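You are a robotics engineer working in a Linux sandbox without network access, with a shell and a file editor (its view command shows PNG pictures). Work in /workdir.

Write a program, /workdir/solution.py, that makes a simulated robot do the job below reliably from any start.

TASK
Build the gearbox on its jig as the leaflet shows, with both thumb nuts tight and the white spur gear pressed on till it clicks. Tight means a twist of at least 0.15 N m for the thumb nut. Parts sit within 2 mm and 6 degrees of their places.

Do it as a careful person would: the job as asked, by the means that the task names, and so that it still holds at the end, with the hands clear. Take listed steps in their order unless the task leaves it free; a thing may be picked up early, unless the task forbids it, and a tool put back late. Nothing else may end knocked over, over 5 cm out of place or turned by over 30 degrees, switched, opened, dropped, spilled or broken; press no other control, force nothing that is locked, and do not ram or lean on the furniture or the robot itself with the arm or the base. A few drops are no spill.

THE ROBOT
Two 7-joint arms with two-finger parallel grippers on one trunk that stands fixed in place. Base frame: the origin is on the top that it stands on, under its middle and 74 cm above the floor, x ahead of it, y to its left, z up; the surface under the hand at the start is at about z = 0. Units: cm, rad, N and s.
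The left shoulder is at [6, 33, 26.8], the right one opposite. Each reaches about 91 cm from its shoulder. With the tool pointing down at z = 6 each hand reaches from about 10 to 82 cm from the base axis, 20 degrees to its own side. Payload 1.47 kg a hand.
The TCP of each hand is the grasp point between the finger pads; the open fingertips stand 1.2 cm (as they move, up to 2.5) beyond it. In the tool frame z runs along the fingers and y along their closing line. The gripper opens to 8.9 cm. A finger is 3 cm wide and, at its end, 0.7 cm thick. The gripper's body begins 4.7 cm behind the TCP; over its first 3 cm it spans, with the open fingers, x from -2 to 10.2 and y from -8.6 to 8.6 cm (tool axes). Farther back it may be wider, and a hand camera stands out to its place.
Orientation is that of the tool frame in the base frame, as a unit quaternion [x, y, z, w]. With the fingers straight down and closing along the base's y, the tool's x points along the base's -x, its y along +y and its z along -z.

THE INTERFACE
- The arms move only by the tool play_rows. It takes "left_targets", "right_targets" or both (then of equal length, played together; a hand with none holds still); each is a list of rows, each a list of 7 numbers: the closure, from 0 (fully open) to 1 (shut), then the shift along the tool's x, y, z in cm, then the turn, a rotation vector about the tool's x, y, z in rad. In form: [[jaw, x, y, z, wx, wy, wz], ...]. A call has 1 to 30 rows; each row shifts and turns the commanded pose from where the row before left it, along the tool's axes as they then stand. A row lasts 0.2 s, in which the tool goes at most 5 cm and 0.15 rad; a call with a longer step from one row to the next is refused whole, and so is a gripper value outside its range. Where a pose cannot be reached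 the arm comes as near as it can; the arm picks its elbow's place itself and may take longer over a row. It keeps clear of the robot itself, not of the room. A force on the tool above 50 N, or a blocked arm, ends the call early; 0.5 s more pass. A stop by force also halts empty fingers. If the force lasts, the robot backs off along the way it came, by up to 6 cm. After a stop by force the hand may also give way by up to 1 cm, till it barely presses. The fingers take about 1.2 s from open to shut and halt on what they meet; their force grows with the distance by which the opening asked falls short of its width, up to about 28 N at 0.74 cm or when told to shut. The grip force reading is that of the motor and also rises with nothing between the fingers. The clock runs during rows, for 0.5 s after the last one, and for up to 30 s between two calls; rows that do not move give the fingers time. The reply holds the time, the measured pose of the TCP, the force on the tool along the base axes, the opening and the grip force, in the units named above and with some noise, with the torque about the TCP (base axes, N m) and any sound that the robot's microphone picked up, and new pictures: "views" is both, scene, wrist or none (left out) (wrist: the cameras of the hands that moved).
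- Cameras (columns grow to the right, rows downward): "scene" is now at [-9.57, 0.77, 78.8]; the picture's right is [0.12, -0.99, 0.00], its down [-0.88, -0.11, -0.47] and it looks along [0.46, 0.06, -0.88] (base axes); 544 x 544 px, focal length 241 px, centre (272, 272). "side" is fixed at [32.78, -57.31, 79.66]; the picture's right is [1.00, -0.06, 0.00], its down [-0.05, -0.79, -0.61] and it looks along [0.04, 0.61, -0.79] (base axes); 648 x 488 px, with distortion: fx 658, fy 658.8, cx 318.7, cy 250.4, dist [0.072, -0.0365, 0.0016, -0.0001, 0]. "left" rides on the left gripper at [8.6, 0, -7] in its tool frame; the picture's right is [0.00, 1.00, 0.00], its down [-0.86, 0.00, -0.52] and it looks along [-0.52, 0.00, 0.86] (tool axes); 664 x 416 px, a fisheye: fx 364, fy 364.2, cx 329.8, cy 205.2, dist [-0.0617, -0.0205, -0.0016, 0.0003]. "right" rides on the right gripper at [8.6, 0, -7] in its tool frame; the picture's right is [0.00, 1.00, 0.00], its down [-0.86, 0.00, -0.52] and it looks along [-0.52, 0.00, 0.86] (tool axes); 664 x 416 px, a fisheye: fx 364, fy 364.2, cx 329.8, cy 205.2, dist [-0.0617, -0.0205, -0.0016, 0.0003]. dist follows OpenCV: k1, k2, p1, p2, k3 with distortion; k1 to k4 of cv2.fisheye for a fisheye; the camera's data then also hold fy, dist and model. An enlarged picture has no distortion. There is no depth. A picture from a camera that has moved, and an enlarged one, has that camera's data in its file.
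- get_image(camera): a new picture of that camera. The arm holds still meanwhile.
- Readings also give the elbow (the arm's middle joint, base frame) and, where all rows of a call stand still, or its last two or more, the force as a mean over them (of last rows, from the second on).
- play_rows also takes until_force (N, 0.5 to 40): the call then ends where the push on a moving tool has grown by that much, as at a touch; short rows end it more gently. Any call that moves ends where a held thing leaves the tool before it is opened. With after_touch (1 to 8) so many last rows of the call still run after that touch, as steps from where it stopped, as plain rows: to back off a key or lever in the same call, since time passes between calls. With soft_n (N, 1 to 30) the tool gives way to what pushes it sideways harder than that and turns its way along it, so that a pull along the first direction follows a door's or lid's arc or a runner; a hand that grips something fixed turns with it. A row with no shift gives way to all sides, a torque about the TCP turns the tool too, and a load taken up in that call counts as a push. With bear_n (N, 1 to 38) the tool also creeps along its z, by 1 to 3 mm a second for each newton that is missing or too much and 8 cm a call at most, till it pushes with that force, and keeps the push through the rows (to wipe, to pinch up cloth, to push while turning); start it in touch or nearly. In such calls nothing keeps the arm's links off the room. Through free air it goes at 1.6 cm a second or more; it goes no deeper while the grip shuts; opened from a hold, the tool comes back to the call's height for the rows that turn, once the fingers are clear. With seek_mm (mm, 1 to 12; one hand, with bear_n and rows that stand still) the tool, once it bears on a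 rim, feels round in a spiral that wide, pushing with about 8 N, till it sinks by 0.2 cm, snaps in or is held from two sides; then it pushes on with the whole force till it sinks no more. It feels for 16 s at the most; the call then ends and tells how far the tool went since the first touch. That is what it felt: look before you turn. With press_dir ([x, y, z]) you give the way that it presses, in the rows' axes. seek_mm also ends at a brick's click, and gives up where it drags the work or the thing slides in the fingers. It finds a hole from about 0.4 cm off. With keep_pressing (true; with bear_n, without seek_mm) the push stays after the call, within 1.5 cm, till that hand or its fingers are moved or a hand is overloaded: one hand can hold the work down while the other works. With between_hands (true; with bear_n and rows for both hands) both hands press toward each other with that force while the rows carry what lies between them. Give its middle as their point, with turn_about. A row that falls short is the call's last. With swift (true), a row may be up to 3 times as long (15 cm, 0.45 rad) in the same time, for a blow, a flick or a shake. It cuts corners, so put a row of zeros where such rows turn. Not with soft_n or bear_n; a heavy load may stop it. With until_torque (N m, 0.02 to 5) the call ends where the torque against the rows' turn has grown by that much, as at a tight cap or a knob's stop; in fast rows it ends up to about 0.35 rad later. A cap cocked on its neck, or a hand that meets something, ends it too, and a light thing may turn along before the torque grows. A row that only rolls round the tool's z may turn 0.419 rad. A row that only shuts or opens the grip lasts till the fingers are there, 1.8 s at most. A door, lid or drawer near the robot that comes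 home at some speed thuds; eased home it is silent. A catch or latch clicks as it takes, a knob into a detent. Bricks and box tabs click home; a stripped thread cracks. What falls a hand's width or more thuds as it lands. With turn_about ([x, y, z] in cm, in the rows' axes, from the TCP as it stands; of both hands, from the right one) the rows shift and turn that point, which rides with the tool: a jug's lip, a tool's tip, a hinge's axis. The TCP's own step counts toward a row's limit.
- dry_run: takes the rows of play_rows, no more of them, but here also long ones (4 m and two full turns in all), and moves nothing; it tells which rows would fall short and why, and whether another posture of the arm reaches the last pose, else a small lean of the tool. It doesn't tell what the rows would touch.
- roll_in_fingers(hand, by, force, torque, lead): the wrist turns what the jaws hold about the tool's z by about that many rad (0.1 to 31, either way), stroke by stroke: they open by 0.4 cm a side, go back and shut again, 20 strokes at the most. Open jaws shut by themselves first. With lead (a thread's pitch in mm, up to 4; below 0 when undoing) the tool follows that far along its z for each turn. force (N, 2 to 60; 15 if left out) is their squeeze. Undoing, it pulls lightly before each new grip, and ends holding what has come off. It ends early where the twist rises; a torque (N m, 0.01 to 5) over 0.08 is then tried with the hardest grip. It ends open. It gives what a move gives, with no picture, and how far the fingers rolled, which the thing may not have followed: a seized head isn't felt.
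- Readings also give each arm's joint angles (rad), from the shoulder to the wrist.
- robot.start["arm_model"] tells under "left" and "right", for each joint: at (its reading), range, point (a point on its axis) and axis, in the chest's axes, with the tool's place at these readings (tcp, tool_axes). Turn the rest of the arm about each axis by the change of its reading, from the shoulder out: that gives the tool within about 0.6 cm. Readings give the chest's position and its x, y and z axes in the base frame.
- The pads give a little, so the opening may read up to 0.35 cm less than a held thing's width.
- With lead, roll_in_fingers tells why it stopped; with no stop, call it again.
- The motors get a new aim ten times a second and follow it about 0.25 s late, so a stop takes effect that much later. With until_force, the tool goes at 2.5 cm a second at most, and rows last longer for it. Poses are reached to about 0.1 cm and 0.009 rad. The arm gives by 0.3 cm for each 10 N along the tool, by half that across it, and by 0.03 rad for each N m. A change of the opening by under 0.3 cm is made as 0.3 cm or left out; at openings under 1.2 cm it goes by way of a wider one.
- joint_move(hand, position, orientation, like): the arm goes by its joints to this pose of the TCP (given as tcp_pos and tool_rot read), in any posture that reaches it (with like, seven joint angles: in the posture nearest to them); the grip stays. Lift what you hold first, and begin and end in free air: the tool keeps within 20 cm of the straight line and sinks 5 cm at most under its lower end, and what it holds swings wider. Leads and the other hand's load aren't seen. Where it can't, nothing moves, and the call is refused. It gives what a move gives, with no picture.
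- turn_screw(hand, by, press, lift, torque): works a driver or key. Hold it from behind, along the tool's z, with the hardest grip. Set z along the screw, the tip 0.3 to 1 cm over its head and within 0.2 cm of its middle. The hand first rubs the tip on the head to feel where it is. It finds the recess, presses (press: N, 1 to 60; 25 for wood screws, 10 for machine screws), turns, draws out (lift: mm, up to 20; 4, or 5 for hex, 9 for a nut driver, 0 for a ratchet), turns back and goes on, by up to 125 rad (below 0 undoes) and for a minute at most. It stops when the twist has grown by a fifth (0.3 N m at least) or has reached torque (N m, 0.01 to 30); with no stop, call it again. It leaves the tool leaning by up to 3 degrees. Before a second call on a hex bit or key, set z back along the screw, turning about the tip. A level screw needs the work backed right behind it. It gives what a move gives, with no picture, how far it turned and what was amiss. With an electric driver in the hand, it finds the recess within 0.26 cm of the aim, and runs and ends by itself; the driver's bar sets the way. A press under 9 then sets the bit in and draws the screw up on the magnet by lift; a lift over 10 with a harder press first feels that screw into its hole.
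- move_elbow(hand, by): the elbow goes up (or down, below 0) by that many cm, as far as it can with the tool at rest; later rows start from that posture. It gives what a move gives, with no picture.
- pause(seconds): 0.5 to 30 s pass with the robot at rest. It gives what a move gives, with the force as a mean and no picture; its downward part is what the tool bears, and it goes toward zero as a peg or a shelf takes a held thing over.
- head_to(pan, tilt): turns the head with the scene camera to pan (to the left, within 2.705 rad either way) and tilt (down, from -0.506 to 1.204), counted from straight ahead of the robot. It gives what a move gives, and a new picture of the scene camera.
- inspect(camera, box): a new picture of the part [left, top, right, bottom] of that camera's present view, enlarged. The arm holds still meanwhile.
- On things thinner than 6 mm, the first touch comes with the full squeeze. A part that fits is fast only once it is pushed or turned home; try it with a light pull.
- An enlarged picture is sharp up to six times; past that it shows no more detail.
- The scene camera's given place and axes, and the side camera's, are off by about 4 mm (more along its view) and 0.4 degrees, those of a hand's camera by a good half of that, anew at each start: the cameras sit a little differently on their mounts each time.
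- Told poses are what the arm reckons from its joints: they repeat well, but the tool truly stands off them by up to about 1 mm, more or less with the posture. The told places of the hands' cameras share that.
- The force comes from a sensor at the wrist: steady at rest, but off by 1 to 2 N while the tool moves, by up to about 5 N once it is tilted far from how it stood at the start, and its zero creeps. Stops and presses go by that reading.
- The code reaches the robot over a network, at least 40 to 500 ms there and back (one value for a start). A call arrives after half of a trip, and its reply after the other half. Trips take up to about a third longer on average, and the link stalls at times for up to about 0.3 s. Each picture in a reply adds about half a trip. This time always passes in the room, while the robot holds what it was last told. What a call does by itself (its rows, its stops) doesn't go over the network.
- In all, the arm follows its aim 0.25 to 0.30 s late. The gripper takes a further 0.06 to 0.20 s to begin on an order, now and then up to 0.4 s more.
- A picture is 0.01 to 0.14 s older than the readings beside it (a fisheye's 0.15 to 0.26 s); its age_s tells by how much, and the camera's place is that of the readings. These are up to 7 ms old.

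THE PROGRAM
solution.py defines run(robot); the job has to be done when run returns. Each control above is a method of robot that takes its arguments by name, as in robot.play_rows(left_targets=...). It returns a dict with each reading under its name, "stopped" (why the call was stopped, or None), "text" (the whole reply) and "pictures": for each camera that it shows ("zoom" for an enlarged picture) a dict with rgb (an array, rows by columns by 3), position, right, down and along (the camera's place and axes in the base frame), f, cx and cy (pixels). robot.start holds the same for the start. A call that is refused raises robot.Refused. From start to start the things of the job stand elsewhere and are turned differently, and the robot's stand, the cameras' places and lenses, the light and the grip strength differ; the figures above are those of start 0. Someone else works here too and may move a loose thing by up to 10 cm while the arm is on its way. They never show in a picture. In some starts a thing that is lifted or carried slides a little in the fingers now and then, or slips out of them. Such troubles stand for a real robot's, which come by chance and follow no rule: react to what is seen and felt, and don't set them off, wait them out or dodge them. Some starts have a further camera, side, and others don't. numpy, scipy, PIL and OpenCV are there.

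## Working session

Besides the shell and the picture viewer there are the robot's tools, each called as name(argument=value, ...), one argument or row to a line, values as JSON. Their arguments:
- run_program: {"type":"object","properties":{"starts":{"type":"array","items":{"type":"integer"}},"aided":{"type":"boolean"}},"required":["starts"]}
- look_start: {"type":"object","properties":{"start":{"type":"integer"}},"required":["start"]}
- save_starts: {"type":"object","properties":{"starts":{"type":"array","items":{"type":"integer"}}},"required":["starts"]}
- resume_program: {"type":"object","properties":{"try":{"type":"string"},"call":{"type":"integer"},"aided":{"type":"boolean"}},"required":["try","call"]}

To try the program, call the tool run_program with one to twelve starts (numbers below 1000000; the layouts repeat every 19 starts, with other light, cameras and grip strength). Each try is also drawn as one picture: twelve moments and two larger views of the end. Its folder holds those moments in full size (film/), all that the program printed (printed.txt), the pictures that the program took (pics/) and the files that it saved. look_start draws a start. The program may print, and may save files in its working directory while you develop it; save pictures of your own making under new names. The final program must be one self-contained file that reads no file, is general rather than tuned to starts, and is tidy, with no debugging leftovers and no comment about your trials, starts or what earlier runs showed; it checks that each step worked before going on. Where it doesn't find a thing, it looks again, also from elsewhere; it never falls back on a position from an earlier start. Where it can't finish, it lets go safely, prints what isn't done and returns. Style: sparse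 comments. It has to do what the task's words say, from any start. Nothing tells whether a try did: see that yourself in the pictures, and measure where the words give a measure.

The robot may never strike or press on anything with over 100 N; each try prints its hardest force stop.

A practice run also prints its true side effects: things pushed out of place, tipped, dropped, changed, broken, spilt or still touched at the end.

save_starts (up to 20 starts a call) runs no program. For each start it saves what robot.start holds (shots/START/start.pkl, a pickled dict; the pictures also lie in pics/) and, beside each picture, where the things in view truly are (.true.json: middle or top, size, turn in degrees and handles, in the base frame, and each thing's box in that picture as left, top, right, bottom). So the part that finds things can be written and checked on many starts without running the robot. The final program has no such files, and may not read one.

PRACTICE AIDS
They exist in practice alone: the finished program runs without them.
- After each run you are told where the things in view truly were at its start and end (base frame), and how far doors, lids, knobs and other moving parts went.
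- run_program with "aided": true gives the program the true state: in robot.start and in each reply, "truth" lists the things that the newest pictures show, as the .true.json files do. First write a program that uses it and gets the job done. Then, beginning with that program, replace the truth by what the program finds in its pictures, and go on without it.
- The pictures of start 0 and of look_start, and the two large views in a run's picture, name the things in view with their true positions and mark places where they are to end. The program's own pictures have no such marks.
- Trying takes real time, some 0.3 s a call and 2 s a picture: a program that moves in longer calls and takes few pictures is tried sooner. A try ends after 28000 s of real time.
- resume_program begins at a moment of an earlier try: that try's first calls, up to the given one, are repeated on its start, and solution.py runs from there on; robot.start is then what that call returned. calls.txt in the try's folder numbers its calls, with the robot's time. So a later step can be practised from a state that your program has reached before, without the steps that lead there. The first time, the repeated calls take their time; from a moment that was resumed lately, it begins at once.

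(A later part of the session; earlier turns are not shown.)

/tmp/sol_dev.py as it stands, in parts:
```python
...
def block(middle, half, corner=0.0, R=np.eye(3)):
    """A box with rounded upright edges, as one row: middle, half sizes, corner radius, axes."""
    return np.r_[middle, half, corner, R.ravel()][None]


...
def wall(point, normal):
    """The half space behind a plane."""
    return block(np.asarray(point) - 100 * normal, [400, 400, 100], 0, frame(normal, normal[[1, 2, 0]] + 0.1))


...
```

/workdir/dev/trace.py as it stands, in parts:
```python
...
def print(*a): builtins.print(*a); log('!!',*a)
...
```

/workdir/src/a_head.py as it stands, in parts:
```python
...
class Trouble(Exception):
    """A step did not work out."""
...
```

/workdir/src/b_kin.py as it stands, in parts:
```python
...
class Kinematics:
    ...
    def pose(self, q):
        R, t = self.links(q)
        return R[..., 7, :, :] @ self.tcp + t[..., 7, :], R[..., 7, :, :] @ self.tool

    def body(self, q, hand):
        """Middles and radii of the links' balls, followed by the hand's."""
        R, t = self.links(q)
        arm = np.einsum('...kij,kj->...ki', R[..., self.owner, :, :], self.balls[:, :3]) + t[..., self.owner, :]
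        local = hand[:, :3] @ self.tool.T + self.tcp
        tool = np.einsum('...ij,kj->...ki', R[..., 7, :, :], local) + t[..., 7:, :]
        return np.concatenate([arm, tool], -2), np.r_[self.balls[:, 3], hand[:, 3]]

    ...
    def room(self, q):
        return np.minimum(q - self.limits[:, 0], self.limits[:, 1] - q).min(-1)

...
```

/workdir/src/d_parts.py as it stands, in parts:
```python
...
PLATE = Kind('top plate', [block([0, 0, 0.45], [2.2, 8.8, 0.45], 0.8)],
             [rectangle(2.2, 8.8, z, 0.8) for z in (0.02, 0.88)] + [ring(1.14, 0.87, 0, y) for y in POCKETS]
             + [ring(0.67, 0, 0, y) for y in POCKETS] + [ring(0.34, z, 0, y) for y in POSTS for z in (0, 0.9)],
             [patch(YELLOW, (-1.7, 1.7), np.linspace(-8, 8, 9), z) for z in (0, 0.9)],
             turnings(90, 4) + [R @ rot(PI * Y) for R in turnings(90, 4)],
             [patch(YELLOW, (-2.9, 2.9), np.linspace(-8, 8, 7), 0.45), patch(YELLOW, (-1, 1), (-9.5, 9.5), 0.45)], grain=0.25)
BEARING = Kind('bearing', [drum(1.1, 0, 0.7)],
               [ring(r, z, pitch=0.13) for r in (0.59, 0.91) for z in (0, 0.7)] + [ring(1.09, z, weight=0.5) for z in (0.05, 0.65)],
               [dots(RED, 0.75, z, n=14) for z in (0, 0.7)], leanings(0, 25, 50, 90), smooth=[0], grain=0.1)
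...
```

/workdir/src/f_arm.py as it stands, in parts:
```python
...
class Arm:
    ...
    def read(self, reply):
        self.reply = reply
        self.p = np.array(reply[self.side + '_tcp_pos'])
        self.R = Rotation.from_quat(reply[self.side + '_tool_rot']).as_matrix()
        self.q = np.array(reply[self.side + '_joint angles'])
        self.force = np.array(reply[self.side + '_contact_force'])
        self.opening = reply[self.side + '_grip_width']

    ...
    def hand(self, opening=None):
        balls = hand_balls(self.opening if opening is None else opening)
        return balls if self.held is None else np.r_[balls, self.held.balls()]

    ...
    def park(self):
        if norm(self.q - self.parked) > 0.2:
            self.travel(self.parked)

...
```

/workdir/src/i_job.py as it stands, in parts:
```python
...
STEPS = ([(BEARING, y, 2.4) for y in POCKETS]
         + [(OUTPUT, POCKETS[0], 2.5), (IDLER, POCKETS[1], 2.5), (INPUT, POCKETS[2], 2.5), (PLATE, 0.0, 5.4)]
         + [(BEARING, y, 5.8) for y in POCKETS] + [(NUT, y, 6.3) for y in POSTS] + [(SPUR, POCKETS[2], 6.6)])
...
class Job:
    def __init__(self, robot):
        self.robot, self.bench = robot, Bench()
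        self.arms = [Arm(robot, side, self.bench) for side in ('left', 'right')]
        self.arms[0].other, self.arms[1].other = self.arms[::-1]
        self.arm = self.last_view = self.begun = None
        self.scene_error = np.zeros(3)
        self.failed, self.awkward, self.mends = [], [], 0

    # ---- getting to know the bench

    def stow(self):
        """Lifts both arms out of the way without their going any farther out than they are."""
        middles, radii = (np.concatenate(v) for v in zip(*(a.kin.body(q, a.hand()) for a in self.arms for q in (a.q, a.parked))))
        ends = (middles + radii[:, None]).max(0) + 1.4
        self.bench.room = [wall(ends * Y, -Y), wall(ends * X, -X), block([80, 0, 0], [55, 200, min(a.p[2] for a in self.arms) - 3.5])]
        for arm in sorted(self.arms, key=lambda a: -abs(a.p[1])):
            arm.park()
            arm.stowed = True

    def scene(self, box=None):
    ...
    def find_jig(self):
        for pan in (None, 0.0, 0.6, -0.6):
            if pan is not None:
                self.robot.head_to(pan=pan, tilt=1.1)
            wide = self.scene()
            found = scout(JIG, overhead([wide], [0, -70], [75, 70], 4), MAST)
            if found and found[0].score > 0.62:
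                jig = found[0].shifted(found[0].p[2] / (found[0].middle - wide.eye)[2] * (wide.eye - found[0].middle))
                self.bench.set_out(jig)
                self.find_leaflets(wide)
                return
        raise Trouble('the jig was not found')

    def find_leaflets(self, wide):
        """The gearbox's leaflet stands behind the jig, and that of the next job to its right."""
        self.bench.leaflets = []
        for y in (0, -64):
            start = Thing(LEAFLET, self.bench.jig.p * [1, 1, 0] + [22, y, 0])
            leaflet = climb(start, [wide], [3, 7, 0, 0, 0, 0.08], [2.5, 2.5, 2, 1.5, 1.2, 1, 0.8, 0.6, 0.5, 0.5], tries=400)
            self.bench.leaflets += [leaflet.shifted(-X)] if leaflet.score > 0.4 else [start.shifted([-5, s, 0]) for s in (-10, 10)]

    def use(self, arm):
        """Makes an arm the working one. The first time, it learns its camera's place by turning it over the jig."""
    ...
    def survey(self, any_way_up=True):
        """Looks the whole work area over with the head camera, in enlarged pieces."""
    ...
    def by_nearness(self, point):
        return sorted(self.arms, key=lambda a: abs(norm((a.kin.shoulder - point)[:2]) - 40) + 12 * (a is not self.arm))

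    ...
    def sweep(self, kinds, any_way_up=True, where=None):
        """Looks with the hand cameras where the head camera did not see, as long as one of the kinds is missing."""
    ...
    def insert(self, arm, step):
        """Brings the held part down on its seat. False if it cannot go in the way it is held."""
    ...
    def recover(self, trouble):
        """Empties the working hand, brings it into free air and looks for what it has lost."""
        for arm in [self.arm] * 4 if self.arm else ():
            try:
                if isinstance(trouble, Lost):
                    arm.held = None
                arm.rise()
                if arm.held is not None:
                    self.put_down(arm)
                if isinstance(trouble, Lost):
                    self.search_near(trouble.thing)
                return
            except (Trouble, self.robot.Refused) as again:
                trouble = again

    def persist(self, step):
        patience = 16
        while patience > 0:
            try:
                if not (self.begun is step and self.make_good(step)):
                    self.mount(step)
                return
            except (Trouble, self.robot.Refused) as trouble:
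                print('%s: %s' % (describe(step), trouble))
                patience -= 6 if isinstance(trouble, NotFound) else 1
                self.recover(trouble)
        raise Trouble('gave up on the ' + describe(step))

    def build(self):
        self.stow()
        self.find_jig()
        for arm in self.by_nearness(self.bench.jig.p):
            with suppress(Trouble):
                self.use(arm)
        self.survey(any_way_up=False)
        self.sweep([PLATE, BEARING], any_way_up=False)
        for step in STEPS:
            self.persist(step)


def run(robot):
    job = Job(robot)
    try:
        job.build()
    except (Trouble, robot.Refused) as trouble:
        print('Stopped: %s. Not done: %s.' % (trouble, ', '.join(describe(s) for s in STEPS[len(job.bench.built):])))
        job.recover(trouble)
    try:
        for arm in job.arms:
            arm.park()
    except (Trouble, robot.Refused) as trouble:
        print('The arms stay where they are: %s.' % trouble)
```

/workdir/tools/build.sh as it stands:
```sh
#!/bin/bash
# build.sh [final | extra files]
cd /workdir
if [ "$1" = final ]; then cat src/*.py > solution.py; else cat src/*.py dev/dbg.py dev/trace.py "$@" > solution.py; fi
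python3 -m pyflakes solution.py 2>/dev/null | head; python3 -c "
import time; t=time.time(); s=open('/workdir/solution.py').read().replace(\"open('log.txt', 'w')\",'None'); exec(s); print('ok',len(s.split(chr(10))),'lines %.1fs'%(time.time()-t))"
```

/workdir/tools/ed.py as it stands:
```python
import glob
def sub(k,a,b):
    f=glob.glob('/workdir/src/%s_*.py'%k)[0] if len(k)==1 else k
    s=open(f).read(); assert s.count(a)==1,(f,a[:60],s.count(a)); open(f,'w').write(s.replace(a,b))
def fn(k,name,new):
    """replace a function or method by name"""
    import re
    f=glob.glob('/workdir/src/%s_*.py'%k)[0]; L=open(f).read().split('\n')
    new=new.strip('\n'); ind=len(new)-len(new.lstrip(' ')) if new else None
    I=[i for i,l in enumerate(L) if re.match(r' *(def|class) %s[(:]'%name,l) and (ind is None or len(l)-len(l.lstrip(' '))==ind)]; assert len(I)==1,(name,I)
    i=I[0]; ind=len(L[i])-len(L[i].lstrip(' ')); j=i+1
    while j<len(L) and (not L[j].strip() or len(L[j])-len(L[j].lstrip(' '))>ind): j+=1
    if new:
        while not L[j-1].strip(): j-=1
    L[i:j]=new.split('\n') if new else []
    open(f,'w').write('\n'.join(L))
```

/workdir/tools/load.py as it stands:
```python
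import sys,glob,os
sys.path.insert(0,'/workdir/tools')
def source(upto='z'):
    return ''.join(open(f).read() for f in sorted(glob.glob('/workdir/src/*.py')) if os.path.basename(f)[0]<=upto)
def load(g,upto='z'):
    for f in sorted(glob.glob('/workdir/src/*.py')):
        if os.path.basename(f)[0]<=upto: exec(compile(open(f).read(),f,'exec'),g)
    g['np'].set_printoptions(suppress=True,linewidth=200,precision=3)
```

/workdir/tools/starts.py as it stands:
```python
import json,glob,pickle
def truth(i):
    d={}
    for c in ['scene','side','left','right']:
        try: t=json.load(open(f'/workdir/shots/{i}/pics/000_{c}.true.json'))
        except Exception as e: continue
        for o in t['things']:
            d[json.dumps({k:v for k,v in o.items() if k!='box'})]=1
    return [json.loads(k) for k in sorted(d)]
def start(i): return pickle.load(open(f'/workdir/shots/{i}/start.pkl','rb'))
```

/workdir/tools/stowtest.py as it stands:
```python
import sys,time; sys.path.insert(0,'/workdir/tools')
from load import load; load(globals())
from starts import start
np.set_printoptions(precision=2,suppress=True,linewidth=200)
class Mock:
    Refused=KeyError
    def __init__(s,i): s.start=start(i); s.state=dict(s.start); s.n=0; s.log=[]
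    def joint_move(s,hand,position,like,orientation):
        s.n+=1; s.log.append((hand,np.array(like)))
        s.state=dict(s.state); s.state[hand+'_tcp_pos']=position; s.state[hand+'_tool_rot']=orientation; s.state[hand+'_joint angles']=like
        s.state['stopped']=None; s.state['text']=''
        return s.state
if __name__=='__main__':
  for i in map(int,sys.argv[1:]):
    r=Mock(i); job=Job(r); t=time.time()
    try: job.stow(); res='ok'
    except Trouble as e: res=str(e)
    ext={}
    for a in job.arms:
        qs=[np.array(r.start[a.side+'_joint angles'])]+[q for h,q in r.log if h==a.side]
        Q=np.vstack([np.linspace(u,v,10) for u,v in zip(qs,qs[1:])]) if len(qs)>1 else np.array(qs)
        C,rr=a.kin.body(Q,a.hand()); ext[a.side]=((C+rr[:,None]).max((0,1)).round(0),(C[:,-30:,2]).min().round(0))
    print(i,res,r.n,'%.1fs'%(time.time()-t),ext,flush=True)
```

View /workdir/shots/22/pics/000_side.png

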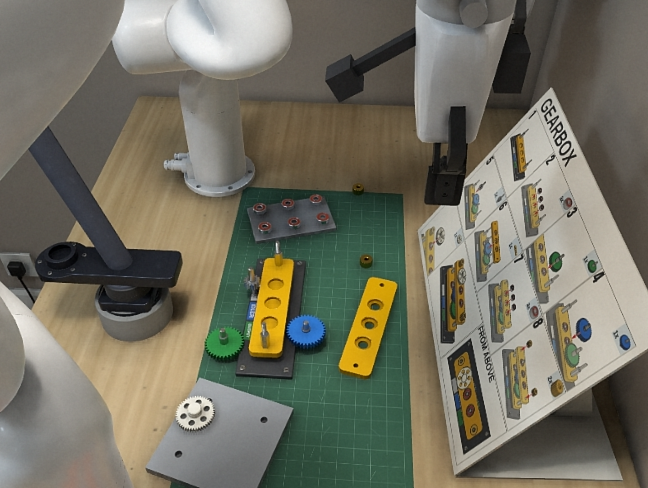

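save_starts(
  starts=[39,40,41,42,43,44,45,46,47,48,49,50,51,52,53,54,55,56,57,58],
)

```text
shots/39: start.pkl, pics/000_scene.true.json, pics/000_right.true.json, pics/000_left.true.json, pics/000_side.true.json
shots/40: start.pkl, pics/000_scene.true.json, pics/000_right.true.json, pics/000_left.true.json, pics/000_side.true.json
shots/41: start.pkl, pics/000_scene.true.json, pics/000_right.true.json, pics/000_left.true.json, pics/000_side.true.json
shots/42: start.pkl, pics/000_scene.true.json, pics/000_right.true.json, pics/000_left.true.json, pics/000_side.true.json
shots/43: start.pkl, pics/000_scene.true.json, pics/000_right.true.json, pics/000_left.true.json, pics/000_side.true.json
shots/44: start.pkl, pics/000_scene.true.json, pics/000_right.true.json, pics/000_left.true.json, pics/000_side.true.json
shots/45: start.pkl, pics/000_scene.true.json, pics/000_right.true.json, pics/000_left.true.json, pics/000_side.true.json
shots/46: start.pkl, pics/000_scene.true.json, pics/000_right.true.json, pics/000_left.true.json, pics/000_side.true.json
shots/47: start.pkl, pics/000_scene.true.json, pics/000_right.true.json, pics/000_left.true.json, pics/000_side.true.json
shots/48: start.pkl, pics/000_scene.true.json, pics/000_right.true.json, pics/000_left.true.json, pics/000_side.true.json
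shots/49: start.pkl, pics/000_scene.true.json, pics/000_right.true.json, pics/000_left.true.json, pics/000_side.true.json
shots/50: start.pkl, pics/000_scene.true.json, pics/000_right.true.json, pics/000_left.true.json, pics/000_side.true.json
shots/51: start.pkl, pics/000_scene.true.json, pics/000_right.true.json, pics/000_left.true.json, pics/000_side.true.json
shots/52: start.pkl, pics/000_scene.true.json, pics/000_right.true.json, pics/000_left.true.json, pics/000_side.true.json
shots/53: start.pkl, pics/000_scene.true.json, pics/000_right.true.json, pics/000_left.true.json, pics/000_side.true.json
shots/54: start.pkl, pics/000_scene.true.json, pics/000_right.true.json, pics/000_left.true.json, pics/000_side.true.json
shots/55: start.pkl, pics/000_scene.true.json, pics/000_right.true.json, pics/000_left.true.json, pics/000_side.true.json
shots/56: start.pkl, pics/000_scene.true.json, pics/000_right.true.json, pics/000_left.true.json, pics/000_side.true.json
shots/57: start.pkl, pics/000_scene.true.json, pics/000_right.true.json, pics/000_left.true.json, pics/000_side.true.json
shots/58: start.pkl, pics/000_scene.true.json, pics/000_right.true.json, pics/000_left.true.json, pics/000_side.true.json
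```

save_starts(
  starts=[59,60,61,62,63,64,65,66,67,68,69,70,71,72,73,74,75,76,77,78],
)

```text
shots/59: start.pkl, pics/000_scene.true.json, pics/000_right.true.json, pics/000_left.true.json, pics/000_side.true.json
shots/60: start.pkl, pics/000_scene.true.json, pics/000_right.true.json, pics/000_left.true.json, pics/000_side.true.json
shots/61: start.pkl, pics/000_scene.true.json, pics/000_right.true.json, pics/000_left.true.json, pics/000_side.true.json
shots/62: start.pkl, pics/000_scene.true.json, pics/000_right.true.json, pics/000_left.true.json, pics/000_side.true.json
shots/63: start.pkl, pics/000_scene.true.json, pics/000_right.true.json, pics/000_left.true.json, pics/000_side.true.json
shots/64: start.pkl, pics/000_scene.true.json, pics/000_right.true.json, pics/000_left.true.json, pics/000_side.true.json
shots/65: start.pkl, pics/000_scene.true.json, pics/000_right.true.json, pics/000_left.true.json, pics/000_side.true.json
shots/66: start.pkl, pics/000_scene.true.json, pics/000_right.true.json, pics/000_left.true.json, pics/000_side.true.json
shots/67: start.pkl, pics/000_scene.true.json, pics/000_right.true.json, pics/000_left.true.json, pics/000_side.true.json
shots/68: start.pkl, pics/000_scene.true.json, pics/000_right.true.json, pics/000_left.true.json, pics/000_side.true.json
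shots/69: start.pkl, pics/000_scene.true.json, pics/000_right.true.json, pics/000_left.true.json, pics/000_side.true.json
shots/70: start.pkl, pics/000_scene.true.json, pics/000_right.true.json, pics/000_left.true.json, pics/000_side.true.json
shots/71: start.pkl, pics/000_scene.true.json, pics/000_right.true.json, pics/000_left.true.json, pics/000_side.true.json
shots/72: start.pkl, pics/000_scene.true.json, pics/000_right.true.json, pics/000_left.true.json, pics/000_side.true.json
shots/73: start.pkl, pics/000_scene.true.json, pics/000_right.true.json, pics/000_left.true.json, pics/000_side.true.json
shots/74: start.pkl, pics/000_scene.true.json, pics/000_right.true.json, pics/000_left.true.json, pics/000_side.true.json
shots/75: start.pkl, pics/000_scene.true.json, pics/000_right.true.json, pics/000_left.true.json, pics/000_side.true.json
shots/76: start.pkl, pics/000_scene.true.json, pics/000_right.true.json, pics/000_left.true.json, pics/000_side.true.json
shots/77: start.pkl, pics/000_scene.true.json, pics/000_right.true.json, pics/000_left.true.json, pics/000_side.true.json
shots/78: start.pkl, pics/000_scene.true.json, pics/000_right.true.json, pics/000_left.true.json, pics/000_side.true.json
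```

```bash
cd /workdir; cat > /tmp/sp.py <<'E'
import sys; sys.path.insert(0,'/workdir/tools')
from starts import start
import numpy as np
np.set_printoptions(precision=2,suppress=True,linewidth=200)
for i in range(38,79):
    s=start(i); L=np.array(s['left_joint angles']); R=np.array(s['right_joint angles'])
    if L[6]>0 or R[6]>0 or L[1]>0.3 or R[1]>0.3: print(i,i%19, 'L',L, np.array(s['left_tcp_pos']).round(0), 'R',R, np.array(s['right_tcp_pos']).round(0))
E
python3 /tmp/sp.py; python3 tools/stowtest.py $(seq 39 78) | cut -c1-45 | awk '{print $1,$2,$3,$4,$5}' | tr '\n' ';'
```

```text
39 1 L [-1.53 -0.26 -0.02  2.17 -0.    1.23  1.59] [ 7. 73. 28.] R [ 0.61  0.2   0.13  1.54 -0.03  1.41 -2.4 ] [46.  2. 32.]
40 2 L [-1.52 -0.25 -0.02  1.88 -0.    1.51  1.59] [ 7. 73. 37.] R [ 0.75  0.04  0.07  1.59 -0.    1.51 -2.31] [39.  3. 37.]
53 15 L [ 1.33  1.11 -1.99  1.93  0.99  1.76  2.39] [51. 33. 27.] R [ 0.99 -0.35 -0.33  2.13 -0.11  1.34 -2.43] [ 38. -11.  31.]
58 1 L [-1.51 -0.27 -0.04  2.08 -0.01  1.33  1.6 ] [ 7. 73. 31.] R [ 0.34  0.16  0.61  1.48 -0.09  1.53 -2.19] [39.  7. 37.]
59 2 L [-1.51 -0.27 -0.03  2.01 -0.01  1.4   1.6 ] [ 7. 73. 34.] R [ 0.79  0.09  0.08  1.7  -0.01  1.35 -2.27] [39.  6. 31.]
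66 9 L [-1.03 -0.65  0.77  2.22  0.43  1.43  2.71] [41. 34. 30.] R [ 0.68 -0.22 -0.01  1.98 -0.    1.39 -2.47] [38. -7. 33.]
75 18 L [-0.56 -0.43  0.27  2.21  0.11  1.35  2.8 ] [41. 41. 31.] R [ 0.65 -0.14  0.06  1.91  0.01  1.37 -2.43] [39. -4. 33.]
77 1 L [-0.79 -0.67  0.34  2.2   0.21  1.58  2.62] [34. 41. 36.] R [ 0.77  0.05  0.07  1.68 -0.    1.41 -2.3 ] [39.  4. 33.]
78 2 L [-1.52 -0.25 -0.02  1.88 -0.01  1.51  1.6 ] [ 7. 73. 38.] R [ 0.77  0.05  0.07  1.73 -0.01  1.35 -2.29] [39.  4. 31.]
39 ok 6 0.1s {'left':;40 ok 7 0.1s {'left':;41 ok 6 0.1s {'left':;42 ok 6 0.1s {'left':;43 ok 7 0.2s {'left':;44 ok 6 0.2s {'left':;45 ok 6 0.1s {'left':;46 ok 6 0.1s {'left':;47 ok 4 0.0s {'left':;48 ok 3 0.0s {'left':;49 ok 5 0.1s {'left':;50 ok 7 0.1s {'left':;51 ok 5 0.1s {'left':;52 ok 6 0.1s {'left':;53 no free way for;54 ok 5 2.2s {'left':;55 ok 6 0.2s {'left':;56 ok 5 0.0s {'left':;57 ok 6 0.0s {'left':;58 ok 7 0.1s {'left':;59 ok 8 0.2s {'left':;60 ok 4 0.1s {'left':;61 ok 5 0.1s {'left':;62 ok 6 0.1s {'left':;63 ok 4 0.1s {'left':;64 ok 3 0.0s {'left':;65 ok 6 0.1s {'left':;66 ok 3 0.0s {'left':;67 ok 5 0.1s {'left':;68 ok 6 0.1s {'left':;69 ok 7 0.1s {'left':;70 ok 7 0.1s {'left':;71 ok 7 2.9s {'left':;72 ok 4 0.1s {'left':;73 ok 6 2.5s {'left':;74 ok 5 0.1s {'left':;75 ok 6 0.0s {'left':;76 ok 7 0.1s {'left':;77 ok 6 0.1s {'left':;78 ok 8 0.2s {'left':;
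```

```bash
cd /workdir; cat > /tmp/e.py <<'E'
exec(open('/workdir/tools/ed.py').read())
sub('i','''        """Lifts both arms out of the way without their going any farther out than they are."""
        middles, radii = (np.concatenate(v) for v in zip(*(a.kin.body(q, a.hand()) for a in self.arms for q in (a.q, a.parked))))
        ends = (middles + radii[:, None]).max(0) + 1.4
        self.bench.room = [wall(ends * Y, -Y), wall(ends * X, -X), block([80, 0, 0], [55, 200, min(a.p[2] for a in self.arms) - 3.5])]
        for arm in sorted(self.arms, key=lambda a: -abs(a.p[1])):
            arm.park()
            arm.stowed = True
''','''        """Lifts the arms out of the way. While the room is unknown, they go no farther out than they are."""
        if self.bench.jig is None:
            middles, radii = (np.concatenate(v) for v in zip(*(a.kin.body(q, a.hand()) for a in self.arms for q in (a.q, a.parked))))
            ends, low = (middles + radii[:, None]).max(0) + 1.4, min(a.p[2] for a in self.arms) - 3.5
            self.bench.room = [wall(ends * Y, -Y), wall(ends * X, -X), block([80, 0, 0], [55, 200, low])]
        for arm in sorted(self.arms, key=lambda a: -abs(a.p[1])):
            with suppress(Trouble):
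                arm.park()
                arm.stowed = True
''')
sub('i','''                self.find_leaflets(wide)
                return
        raise Trouble('the jig was not found')
''','''                self.find_leaflets(wide)
                return True
        return False
''')
sub('i','''    def build(self):
        self.stow()
        self.find_jig()
        for arm in self.by_nearness(self.bench.jig.p):
            with suppress(Trouble):
                self.use(arm)
        self.survey(any_way_up=False)
        self.sweep([PLATE, BEARING], any_way_up=False)
        for step in STEPS:
''','''    def get_ready(self):
        for _ in range(6):
            self.stow()
            if self.find_jig() and all(arm.stowed for arm in self.arms):
                break
        else:
            raise Trouble('the jig was not found' if self.bench.jig is None else 'an arm could not be lifted out of the way')
        for arm in self.by_nearness(self.bench.jig.p):
            with suppress(Trouble):
                self.use(arm)
        with suppress(Trouble):
            self.survey(any_way_up=False)
            self.sweep([PLATE, BEARING], any_way_up=False)

    def build(self):
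        self.get_ready()
        for step in STEPS:
''')
E
python3 /tmp/e.py; cat > /tmp/t.py <<'E'
import sys; sys.path.insert(0,'/workdir/tools')
exec(open('/workdir/tools/stowtest.py').read().split("if __name__")[0])
Mock.get_image=lambda s,camera: {'pictures':{'scene':s.start['pictures']['scene']}}
Mock.head_to=lambda s,pan,tilt: None
for i in map(int,sys.argv[1:]):
    r=Mock(i); job=Job(r); t=time.time()
    for k in range(4):
        job.stow(); f=job.find_jig()
        print(i,k,[a.stowed for a in job.arms],f,job.bench.jig and (job.bench.jig.p,job.bench.jig.score),r.n,'%.1f'%(time.time()-t),flush=True)
        if f and all(a.stowed for a in job.arms): break
    for h,q in r.log:
        if h=='left': print('   ',q, job.arms[0].kin.pose(q)[0].round(0))
E
python3 /tmp/t.py 22 53
```

```text
22 0 [False, True] True (array([19.14,  1.57,  0.  ]), np.float64(1.0351438961650892)) 2 20.3
22 1 [True, True] True (array([19.14,  1.57,  0.  ]), np.float64(1.0351438961650892)) 10 30.4
    [ 1.14  0.86 -1.72  1.87  0.87  1.77  2.07] [49. 35. 23.]
    [ 0.97  0.61 -1.48  1.81  0.74  1.81  1.77] [48. 34. 23.]
    [ 0.81  0.35 -1.23  1.75  0.62  1.84  1.48] [47. 33. 27.]
    [ 0.65  0.1  -0.98  1.69  0.49  1.87  1.18] [46. 33. 34.]
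    [ 0.49 -0.15 -0.74  1.63  0.37  1.9   0.89] [43. 34. 43.]
    [ 0.32 -0.4  -0.49  1.57  0.25  1.94  0.59] [37. 35. 52.]
    [ 0.16 -0.65 -0.25  1.51  0.12  1.97  0.3 ] [29. 36. 60.]
    [ 0.   -0.9   0.    1.45  0.    2.    0.  ] [18. 33. 66.]
53 0 [False, True] True (array([29.39,  5.93,  0.  ]), np.float64(0.6960554364357958)) 2 16.5
53 1 [True, True] False (array([29.39,  5.93,  0.  ]), np.float64(0.6960554364357958)) 10 43.8
53 2 [True, True] False (array([29.39,  5.93,  0.  ]), np.float64(0.6960554364357958)) 10 70.4
53 3 [True, True] False (array([29.39,  5.93,  0.  ]), np.float64(0.6960554364357958)) 10 91.1
    [ 1.16  0.86 -1.74  1.87  0.87  1.79  2.09] [49. 34. 23.]
    [ 0.99  0.61 -1.49  1.81  0.74  1.82  1.79] [48. 34. 23.]
    [ 0.83  0.36 -1.24  1.75  0.62  1.85  1.49] [47. 33. 27.]
    [ 0.66  0.11 -0.99  1.69  0.49  1.88  1.19] [46. 33. 34.]
    [ 0.5  -0.14 -0.74  1.63  0.37  1.91  0.89] [43. 34. 43.]
    [ 0.33 -0.4  -0.5   1.57  0.25  1.94  0.6 ] [37. 35. 52.]
    [ 0.17 -0.65 -0.25  1.51  0.12  1.97  0.3 ] [28. 36. 60.]
    [ 0.   -0.9   0.    1.45  0.    2.    0.  ] [18. 33. 66.]
```

```bash
cd /workdir; cat > /tmp/e.py <<'E'
exec(open('/workdir/tools/ed.py').read())
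sub('i','''        """Lifts the arms out of the way. While the room is unknown, they go no farther out than they are."""
        if self.bench.jig is None:
            middles, radii = (np.concatenate(v) for v in zip(*(a.kin.body(q, a.hand()) for a in self.arms for q in (a.q, a.parked))))
            ends, low = (middles + radii[:, None]).max(0) + 1.4, min(a.p[2] for a in self.arms) - 3.5
            self.bench.room = [wall(ends * Y, -Y), wall(ends * X, -X), block([80, 0, 0], [55, 200, low])]
''','''        """Lifts the arms out of the way. While the walls are unknown, they go no farther out than they are."""
        middles, radii = (np.concatenate(v) for v in zip(*(a.kin.body(q, a.hand()) for a in self.arms for q in (a.q, a.parked))))
        ends, low = (middles + radii[:, None]).max(0) + 1.4, min(a.p[2] for a in self.arms) - 3.5
        self.bench.room = (self.bench.room[:2] or [wall(ends * Y, -Y), wall(ends * X, -X)]) + [block([80, 0, 0], [55, 200, min(low, 35)])]
''')
E
python3 /tmp/e.py; sed -i 's/range(4)/range(2)/' /tmp/t.py; python3 /tmp/t.py 22 53
```

```text
22 0 [False, True] True (array([19.14,  1.57,  0.  ]), np.float64(1.0351438961650892)) 2 30.2
22 1 [True, True] True (array([19.14,  1.57,  0.  ]), np.float64(1.0351438961650892)) 12 37.6
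    [ 1.24  1.   -2.05  1.72  0.9   1.88  2.41] [51. 34. 35.]
    [ 1.09  0.77 -1.79  1.66  0.79  1.9   2.11] [50. 36. 31.]
    [ 0.93  0.55 -1.54  1.6   0.67  1.93  1.81] [50. 37. 31.]
    [ 0.78  0.33 -1.28  1.54  0.56  1.95  1.51] [48. 36. 34.]
    [ 0.62  0.11 -1.02  1.48  0.45  1.98  1.21] [47. 37. 40.]
    [ 0.47 -0.12 -0.77  1.42  0.34  2.01  0.91] [43. 37. 48.]
    [ 0.31 -0.34 -0.51  1.37  0.22  2.03  0.6 ] [37. 38. 56.]
    [ 0.16 -0.56 -0.26  1.31  0.11  2.06  0.3 ] [28. 37. 64.]
    [-0.   -0.78 -0.    1.25  0.    2.08  0.  ] [18. 33. 69.]
    [ 0.   -0.9   0.    1.45  0.    2.    0.  ] [18. 33. 66.]
53 0 [False, True] True (array([29.39,  5.93,  0.  ]), np.float64(0.6960554364357958)) 2 16.8
53 1 [True, True] False (array([29.39,  5.93,  0.  ]), np.float64(0.6960554364357958)) 11 42.8
    [ 1.27  1.   -2.06  1.71  0.9   1.89  2.44] [51. 33. 36.]
    [ 1.11  0.76 -1.8   1.68  0.79  1.91  2.13] [50. 36. 32.]
    [ 0.95  0.52 -1.55  1.65  0.67  1.92  1.83] [49. 37. 31.]
    [ 0.79  0.29 -1.29  1.61  0.56  1.93  1.52] [47. 37. 33.]
    [ 0.63  0.05 -1.03  1.58  0.45  1.95  1.22] [45. 37. 39.]
    [ 0.47 -0.19 -0.77  1.55  0.34  1.96  0.91] [42. 37. 46.]
    [ 0.32 -0.43 -0.52  1.52  0.22  1.97  0.61] [36. 38. 54.]
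    [ 0.16 -0.66 -0.26  1.48  0.11  1.99  0.3 ] [27. 37. 61.]
    [ 0.   -0.9   0.    1.45  0.    2.    0.  ] [18. 33. 66.]
```

```bash
cd /workdir; cat > /tmp/e.py <<'E'
exec(open('/workdir/tools/ed.py').read())
sub('i','''        self.failed, self.awkward, self.mends = [], [], 0
''','''        self.failed, self.awkward, self.mends = [], [], 0
        self.troubles = Trouble, robot.Refused, ValueError
''')
sub('i','''            except (Trouble, self.robot.Refused) as again:''','''            except self.troubles as again:''')
sub('i','''            except (Trouble, self.robot.Refused) as trouble:''','''            except self.troubles as trouble:''')
sub('i','''    except (Trouble, robot.Refused) as trouble:
        print('Stopped''','''    except job.troubles as trouble:
        print('Stopped''')
sub('i','''    except (Trouble, robot.Refused) as trouble:
        print('The arms''','''    except job.troubles as trouble:
        print('The arms''')
sub('i','''            with suppress(Trouble):
                self.use(arm)
        with suppress(Trouble):
''','''            with suppress(*self.troubles):
                self.use(arm)
        with suppress(*self.troubles):
''')
E
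python3 /tmp/e.py; tools/build.sh; cat dev/trace.py | head -60
```

```text
ok 2160 lines 0.6s
!! ok 2160 lines 0.6s

# ---- tracing, development only
def _t(t): return '%s%s t%.0f s%.2f'%(t.kind.name[:5],np.round(t.middle,2),np.degrees(tilt_of(t.axis)),t.score) if isinstance(t,Thing) else str(t)
def _wrap(owner,name,show,pre=None):
    f=owner[name] if isinstance(owner,dict) else getattr(owner,name)
    def g(*a,**k):
        t0=time.time()
        if pre: SPY.tag=pre(*a,**k); log('> '+SPY.tag)
        r=f(*a,**k); s=show and show(r,*a,**k)
        if s: log(' %s: %s (%.1fs)'%(name,s,time.time()-t0))
        return r
    owner.__setitem__(name,g) if isinstance(owner,dict) else setattr(owner,name,g)
def _true(t):
    T=[o for o in SPY.truth if t.kind.name in o['name'] and 'board' not in o['name']]
    if not T: return ''
    o=min(T,key=lambda o:norm(o['centre']-t.middle)); return ' TRUE d%s t%s'%(np.round(t.middle-o['centre'],2),o['tilt'])
def _save(view,things):
    pickle.dump([(t.kind.name,t.p,t.R,t.score) for t in things]+[(view.eye,view.axes,view.blockers)],open('f%04d_%d.pkl'%(SPY.n,len(SPY.__dict__.setdefault('fits',[]))),'wb')); SPY.fits.append(0)
G_=globals()
_wrap(G_,'locate',lambda r,k,v,*a:_save(v,[r]) or _t(r)+_true(r))
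_wrap(G_,'sharpen',lambda r,t,v,c:len(v)>1 and (_save(v[-1],[r]) or _t(r)+_true(r)))
_wrap(G_,'plan_grasp',lambda r,a,t,*x,**k:'%s %.2f '%(a.side,r[0])+('hold %d open %.1f direct %d pitch %.2f tilt %.2f'%(r[2].hold,r[2].opening,r[2].direct,np.arccos(np.clip(-r[2].R[:,2]@t.axis,-1,1)),tilt_of(-r[2].R[:,2])) if r[2] else ''))
_wrap(Bench,'absorb',lambda r,b,v,*a:' '.join('%s[%s]'%(k.name[:5],' '.join('%.0f,%.0f,%.1f:%.2f'%(*t.middle,t.score) for t in L[:b.wanted(k)+1])) for k,L in b.leads.items())+' unseen %d'%b.unseen.sum())
_wrap(Job,'find_jig',lambda r,j:_t(j.bench.jig)+str([_t(l) for l in j.bench.leaflets]))
_wrap(Job,'use',lambda r,j,a:not a.__dict__.get('told') and (a.__dict__.update(told=1) or '%s %s %s mount %s'%(a.side,np.round(a.jig.p,3),np.round(rotvec(a.jig.R)*100,2),np.round(a.mount*[1,1,1,100,100,100],2))+str(np.round(a.jig.shares,2))))
_wrap(Job,'survey',lambda r,j,**k:'err %s'%j.scene_error,lambda *a,**k:'survey')
_wrap(Job,'glance',None,lambda j,p,*a,**k:'glance %s'%p)
_wrap(Job,'mount',lambda *a:'DONE',lambda j,s:'MOUNT '+describe(s))
_wrap(Job,'take',None,lambda j,l,s:'take '+_t(l))
_wrap(Job,'close_on',None,lambda j,a,t,g:'close %s'%g.p)
_wrap(Job,'drag',lambda *a:'dragged',lambda j,t:'drag '+_t(t))
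_wrap(Job,'put_down',None,lambda j,a:'put_down')
_wrap(Job,'insert',lambda r,*a:str(r),lambda j,a,s:'insert '+s[0].name)
_wrap(Job,'check_hold',lambda v,j,a,*x:_save(v,[a.held.carried(a.p,a.R)]) or 'in tool %s axis %s s%.2f'%(a.held.p,np.round(a.held.axis,3),a.held.score)+_true(a.held.carried(a.p,a.R)))
_wrap(Job,'assembly',lambda r,j,a,v:'d %s yaw %.4f'%(r.p-a.jig.p,rotvec(r.R@a.jig.R.T)[2]))
_wrap(Job,'line_up',lambda r,*a:'goal %s'%r[0])
_wrap(Job,'height_on_seat',lambda r,*a:'%.2f'%r+' '+_t(G_['_rated'])+_true(G_['_rated']),lambda j,a,s,*x:'in_place '+s[0].name)
_wrap(Job,'make_good',lambda r,*a:str(r),lambda j,s:'make_good')
_wrap(Job,'mesh',lambda r,j,a,p,R:'felt %s'%(r-p))
_wrap(G_,'rated',lambda r,*a:G_.update(_rated=r))
_wrap(Job,'recover',None,lambda j,t:'recover')
for n_ in('press_bearing','press_spur','tighten'): _wrap(Job,n_,lambda r,*a:str(r))
_run=run
def print(*a): builtins.print(*a); log('!!',*a)
def run(robot):
    global SPY
    SPY=Spy(robot); t0=time.time()
    try: _run(SPY)
    except BaseException: log(traceback.format_exc()); builtins.print(traceback.format_exc()[-400:])
    log('real %.0f'%(time.time()-t0))
_wrap(Job,'search_near',None,lambda j,t:'search_near '+_t(t))
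_after=Arm.after
def after_(s,r):
    if r['time']>G_.get('LIMIT',2300): raise SystemError('too long')
    return _after(s,r)
Arm.after=after_
```

run_program(
  starts=[22,53,37,77],
  aided=true,
)

```text
start 22: the program ran to its end; ended at 1767 s after 583 calls; force stops 0; side effects: none; picture: runs/037_start22/film.png
truly, at the start (base frame, cm): gearbox bearing middle [14.7, 22.4, 1.7], turned -72.0 degrees; gearbox bearing middle [19.3, 23.9, 1.7], turned -72.0 degrees; gearbox bearing middle [23.8, 25.3, 1.7], turned -72.0 degrees; gearbox bearing middle [16.2, 17.9, 1.7], turned -72.0 degrees; gearbox bearing middle [20.7, 19.3, 1.7], turned -72.0 degrees; gearbox bearing middle [25.3, 20.8, 1.7], turned -72.0 degrees; output gear middle [13.6, -5.3, 2.1], turned -23.0 degrees; idler gear middle [24.6, -3.3, 2.1], turned -161.0 degrees; input gear middle [16.1, 4.5, 3.4], turned 6.0 degrees; top plate middle [33.3, -0.1, 0.5], turned -103.0 degrees; thumb nut middle [30.9, 30.0, 0.6], turned 0.0 degrees; thumb nut middle [32.6, 12.4, 0.6], turned -8.0 degrees; spur gear middle [12.0, -16.5, 2.0], turned 85.0 degrees; gearbox leaflet middle [51.7, -0.3, 13.3], turned -87.0 degrees; bearing board middle [20.0, 21.6, 0.8], turned -72.0 degrees; gear block middle [15.8, -19.2, 0.6], turned -106.0 degrees
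truly, at the end (base frame, cm): gearbox bearing middle [19.5, -2.7, 6.2], turned -68.0 degrees; gearbox bearing middle [19.5, 1.0, 6.2], turned -88.0 degrees; gearbox bearing middle [19.5, 4.6, 6.2], turned -72.0 degrees; gearbox bearing middle [19.5, -2.6, 2.8], turned -102.0 degrees; gearbox bearing middle [19.5, 1.0, 2.8], turned -102.0 degrees; gearbox bearing middle [19.5, 4.6, 2.8], turned -131.0 degrees; output gear middle [19.5, -2.6, 4.6], turned -33.0 degrees; idler gear middle [19.5, 0.9, 4.6], turned -149.0 degrees; input gear middle [19.5, 4.6, 5.1], turned -52.0 degrees; top plate middle [19.5, 0.9, 5.9], turned -90.0 degrees; thumb nut middle [19.5, 8.6, 6.9], turned -14.0 degrees; thumb nut middle [19.5, -6.6, 6.9], turned -17.0 degrees; spur gear middle [19.5, 4.6, 7.4], turned 75.0 degrees
input gear: the input gear had to be set down
upper output bearing: the bearing had to be set down
spur gear: the spur gear is not where it was
spur gear: the spur gear is no longer there
spur gear: the spur gear is not where it was
spur gear: the spur gear is not where it was
spur gear: the spur gear had to be set down

start 53: the program ran to its end; ended at 1239 s after 437 calls; force stops 0; side effects: none; picture: runs/037_start53/film.png
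truly, at the start (base frame, cm): gearbox bearing middle [34.0, 33.3, 1.7], turned -125.0 degrees; gearbox bearing middle [38.0, 30.5, 1.7], turned -125.0 degrees; gearbox bearing middle [41.9, 27.7, 1.7], turned -125.0 degrees; gearbox bearing middle [31.3, 29.3, 1.7], turned -125.0 degrees; gearbox bearing middle [35.2, 26.6, 1.7], turned -125.0 degrees; gearbox bearing middle [39.1, 23.8, 1.7], turned -125.0 degrees; output gear middle [8.6, -18.1, 2.1], turned 75.0 degrees; idler gear middle [21.7, 0.7, 2.1], turned -74.0 degrees; input gear middle [36.6, 12.4, 2.6], turned 36.0 degrees; top plate middle [39.5, 3.3, 0.5], turned -84.0 degrees; thumb nut middle [22.2, 10.4, 0.6], turned -6.0 degrees; thumb nut middle [46.5, 12.6, 0.6], turned 14.0 degrees; spur gear middle [45.6, -17.9, 1.5], turned -41.0 degrees; bearing board middle [36.6, 28.5, 0.8], turned -125.0 degrees; gear block middle [35.4, -16.3, 0.6], turned -60.0 degrees; gearbox leaflet middle [60.3, 9.2, 13.3], turned -93.0 degrees
truly, at the end (base frame, cm): gearbox bearing middle [29.5, 9.6, 6.2], turned -155.0 degrees; gearbox bearing middle [29.5, 6.0, 6.2], turned -158.0 degrees; gearbox bearing middle [29.5, 2.4, 6.2], turned -158.0 degrees; gearbox bearing middle [29.5, 9.6, 2.8], turned -161.0 degrees; gearbox bearing middle [29.5, 6.0, 2.8], turned -155.0 degrees; gearbox bearing middle [29.5, 2.4, 2.8], turned -112.0 degrees; output gear middle [29.6, 2.4, 4.6], turned 49.0 degrees; idler gear middle [29.5, 6.0, 4.6], turned -60.0 degrees; input gear middle [29.5, 9.6, 5.1], turned -13.0 degrees; top plate middle [29.5, 6.0, 5.9], turned -90.0 degrees; thumb nut middle [29.5, -1.6, 6.9], turned -44.0 degrees; thumb nut middle [29.5, 13.6, 6.9], turned 16.0 degrees; spur gear middle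 [29.5, 9.6, 7.4], turned 26.0 degrees
right thumb nut: the thumb nut is not in its place
spur gear: the spur gear slipped out
spur gear: the grasp of the spur gear failed
spur gear: the spur gear is not in its place

start 37: the program ran to its end; ended at 1173 s after 392 calls; force stops 0; side effects: none; picture: runs/037_start37/film.png
truly, at the start (base frame, cm): gearbox bearing middle [30.2, 30.9, 1.7], turned -75.0 degrees; gearbox bearing middle [34.8, 32.2, 1.7], turned -75.0 degrees; gearbox bearing middle [39.5, 33.4, 1.7], turned -75.0 degrees; gearbox bearing middle [31.4, 26.3, 1.7], turned -75.0 degrees; gearbox bearing middle [36.0, 27.5, 1.7], turned -75.0 degrees; gearbox bearing middle [40.7, 28.7, 1.7], turned -75.0 degrees; output gear middle [34.5, 3.1, 2.1], turned -83.0 degrees; idler gear middle [12.6, 8.6, 2.1], turned -21.0 degrees; input gear middle [41.6, 20.8, 2.6], turned -2.0 degrees; top plate middle [45.1, 5.8, 0.5], turned -100.0 degrees; thumb nut middle [16.7, 28.5, 0.6], turned -145.0 degrees; thumb nut middle [45.1, -22.9, 0.6], turned -141.0 degrees; spur gear middle [35.3, -10.6, 2.0], turned 140.0 degrees; gear block middle [32.5, -14.0, 0.6], turned -63.0 degrees; bearing board middle [35.4, 29.8, 0.8], turned -75.0 degrees; gearbox leaflet middle [61.5, 7.7, 13.3], turned -88.0 degrees
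truly, at the end (base frame, cm): gearbox bearing middle [29.5, 9.6, 2.8], turned -124.0 degrees; gearbox bearing middle [29.5, 6.0, 6.2], turned -58.0 degrees; gearbox bearing middle [29.5, 9.6, 6.2], turned -98.0 degrees; gearbox bearing middle [29.5, 2.4, 2.8], turned -27.0 degrees; gearbox bearing middle [29.5, 6.0, 2.8], turned -82.0 degrees; gearbox bearing middle [29.5, 2.4, 6.2], turned -105.0 degrees; output gear middle [29.5, 2.4, 4.6], turned -79.0 degrees; idler gear middle [29.5, 6.0, 4.6], turned -36.0 degrees; input gear middle [29.5, 9.6, 5.1], turned 14.0 degrees; top plate middle [29.6, 6.0, 5.9], turned -90.0 degrees; thumb nut middle [29.5, 13.6, 6.9], turned -128.0 degrees; thumb nut middle [29.5, -1.6, 6.9], turned -124.0 degrees; spur gear middle [29.5, 9.6, 7.4], turned 165.0 degrees

start 77: the program ran to its end; ended at 1352 s after 409 calls; force stops 0; side effects: none; picture: runs/037_start77/film.png
truly, at the start (base frame, cm): gearbox bearing middle [22.3, 58.3, 1.7], turned -98.0 degrees; gearbox bearing middle [27.0, 57.7, 1.7], turned -98.0 degrees; gearbox bearing middle [31.8, 57.0, 1.7], turned -98.0 degrees; gearbox bearing middle [21.6, 53.5, 1.7], turned -98.0 degrees; gearbox bearing middle [26.4, 52.9, 1.7], turned -98.0 degrees; gearbox bearing middle [31.1, 52.3, 1.7], turned -98.0 degrees; output gear middle [34.9, 36.3, 2.1], turned -29.0 degrees; idler gear middle [12.0, 18.0, 1.8], turned 57.0 degrees; input gear middle [49.2, 11.4, 2.6], turned -5.0 degrees; top plate middle [7.6, 55.7, 0.5], turned -67.0 degrees; thumb nut middle [15.1, 30.6, 0.6], turned 32.0 degrees; thumb nut middle [37.7, 12.0, 0.6], turned -33.0 degrees; spur gear middle [32.8, 25.1, 0.8], turned -43.0 degrees; gearbox leaflet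 middle [51.9, 38.6, 13.3], turned -95.0 degrees; light bar middle [40.5, -10.0, 1.1], turned 0.0 degrees; sand board middle [24.0, -6.1, 1.7], turned 0.0 degrees
truly, at the end (base frame, cm): gearbox bearing middle [24.5, 34.6, 6.2], turned -67.0 degrees; gearbox bearing middle [24.5, 27.4, 6.2], turned -127.0 degrees; gearbox bearing middle [24.5, 31.0, 6.2], turned -128.0 degrees; gearbox bearing middle [24.5, 34.6, 2.8], turned -53.0 degrees; gearbox bearing middle [24.5, 27.4, 2.8], turned -68.0 degrees; gearbox bearing middle [24.5, 31.0, 2.8], turned -68.0 degrees; output gear middle [24.5, 27.4, 4.6], turned -41.0 degrees; idler gear middle [24.5, 31.0, 4.6], turned 21.0 degrees; input gear middle [24.5, 34.6, 5.1], turned -26.0 degrees; top plate middle [24.6, 31.0, 5.9], turned 90.0 degrees; thumb nut middle [24.5, 38.6, 6.9], turned 50.0 degrees; thumb nut middle [24.5, 23.4, 6.9], turned -76.0 degrees; spur gear middle [24.5, 34.6, 7.4], turned -43.0 degrees
right thumb nut: the thumb nut could not be grasped where it lay
left thumb nut: the thumb nut could not be grasped where it lay
```

```bash
cd /workdir; grep -n '!!\|MOUNT' runs/037_start22/log.txt; echo; grep -n '!!\|MOUNT' runs/037_start53/log.txt; echo;  grep -n '!!' runs/037_start77/log.txt; cat tools/lg
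```

```text
56:> MOUNT lower output bearing
101:> MOUNT lower idler bearing
145:> MOUNT lower input bearing
188:> MOUNT output gear
226:> MOUNT idler gear
265:> MOUNT input gear
314:!! input gear: the input gear had to be set down
317:> MOUNT input gear
362:> MOUNT top plate
400:> MOUNT upper output bearing
431:!! upper output bearing: the bearing had to be set down
434:> MOUNT upper output bearing
477:> MOUNT upper idler bearing
523:> MOUNT upper input bearing
567:> MOUNT right thumb nut
617:> MOUNT left thumb nut
670:> MOUNT spur gear
705:!! spur gear: the spur gear is not where it was
708:> MOUNT spur gear
739:!! spur gear: the spur gear is no longer there
742:> MOUNT spur gear
757:!! spur gear: the spur gear is not where it was
760:> MOUNT spur gear
792:!! spur gear: the spur gear is not where it was
795:> MOUNT spur gear
910:!! spur gear: the spur gear had to be set down
913:> MOUNT spur gear

55:> MOUNT lower output bearing
99:> MOUNT lower idler bearing
141:> MOUNT lower input bearing
184:> MOUNT output gear
225:> MOUNT idler gear
264:> MOUNT input gear
303:> MOUNT top plate
340:> MOUNT upper output bearing
382:> MOUNT upper idler bearing
424:> MOUNT upper input bearing
467:> MOUNT right thumb nut
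513:!! right thumb nut: the thumb nut is not in its place
536:> MOUNT left thumb nut
584:> MOUNT spur gear
610:!! spur gear: the spur gear slipped out
625:> MOUNT spur gear
646:!! spur gear: the grasp of the spur gear failed
656:> MOUNT spur gear
701:!! spur gear: the spur gear is not in its place

524:!! right thumb nut: the thumb nut could not be grasped where it lay
604:!! left thumb nut: the thumb nut could not be grasped where it lay
#!/bin/bash
# lg run [from to] : log lines, compact
f=$(ls -d /workdir/runs/$1 | tail -1)/log.txt
sed -n "${2:-1},${3:-\$}p" $f | sed -E "s/ +/ /g; s/\[ /[/g; s/ \]/]/g; s/ OFF .*//; s/'until_force': /uf/; s/'press_dir': \[[^]]*\]//; s/'turn_about': \[[^]]*\]//; s/stopped: //; s/ stopped in row ([0-9]+) \((left|right) hand\): force.*/ STOP\1/; s/play_ //; s/ \([0-9.]+s\)//; s/^ \[([0-9]+)\] pic (\w+).*/ pic\1/; s/'//g" | ( [ -n "$Q" ] && cat || sed -E "s/(jm [lr] \[[^]]*\]) \[[^]]*\]/\1/" ) | cut -c1-${W:-170} | awk '{ if ($0 ~ /^ pic/) printf "%s", $0; else print }'
```

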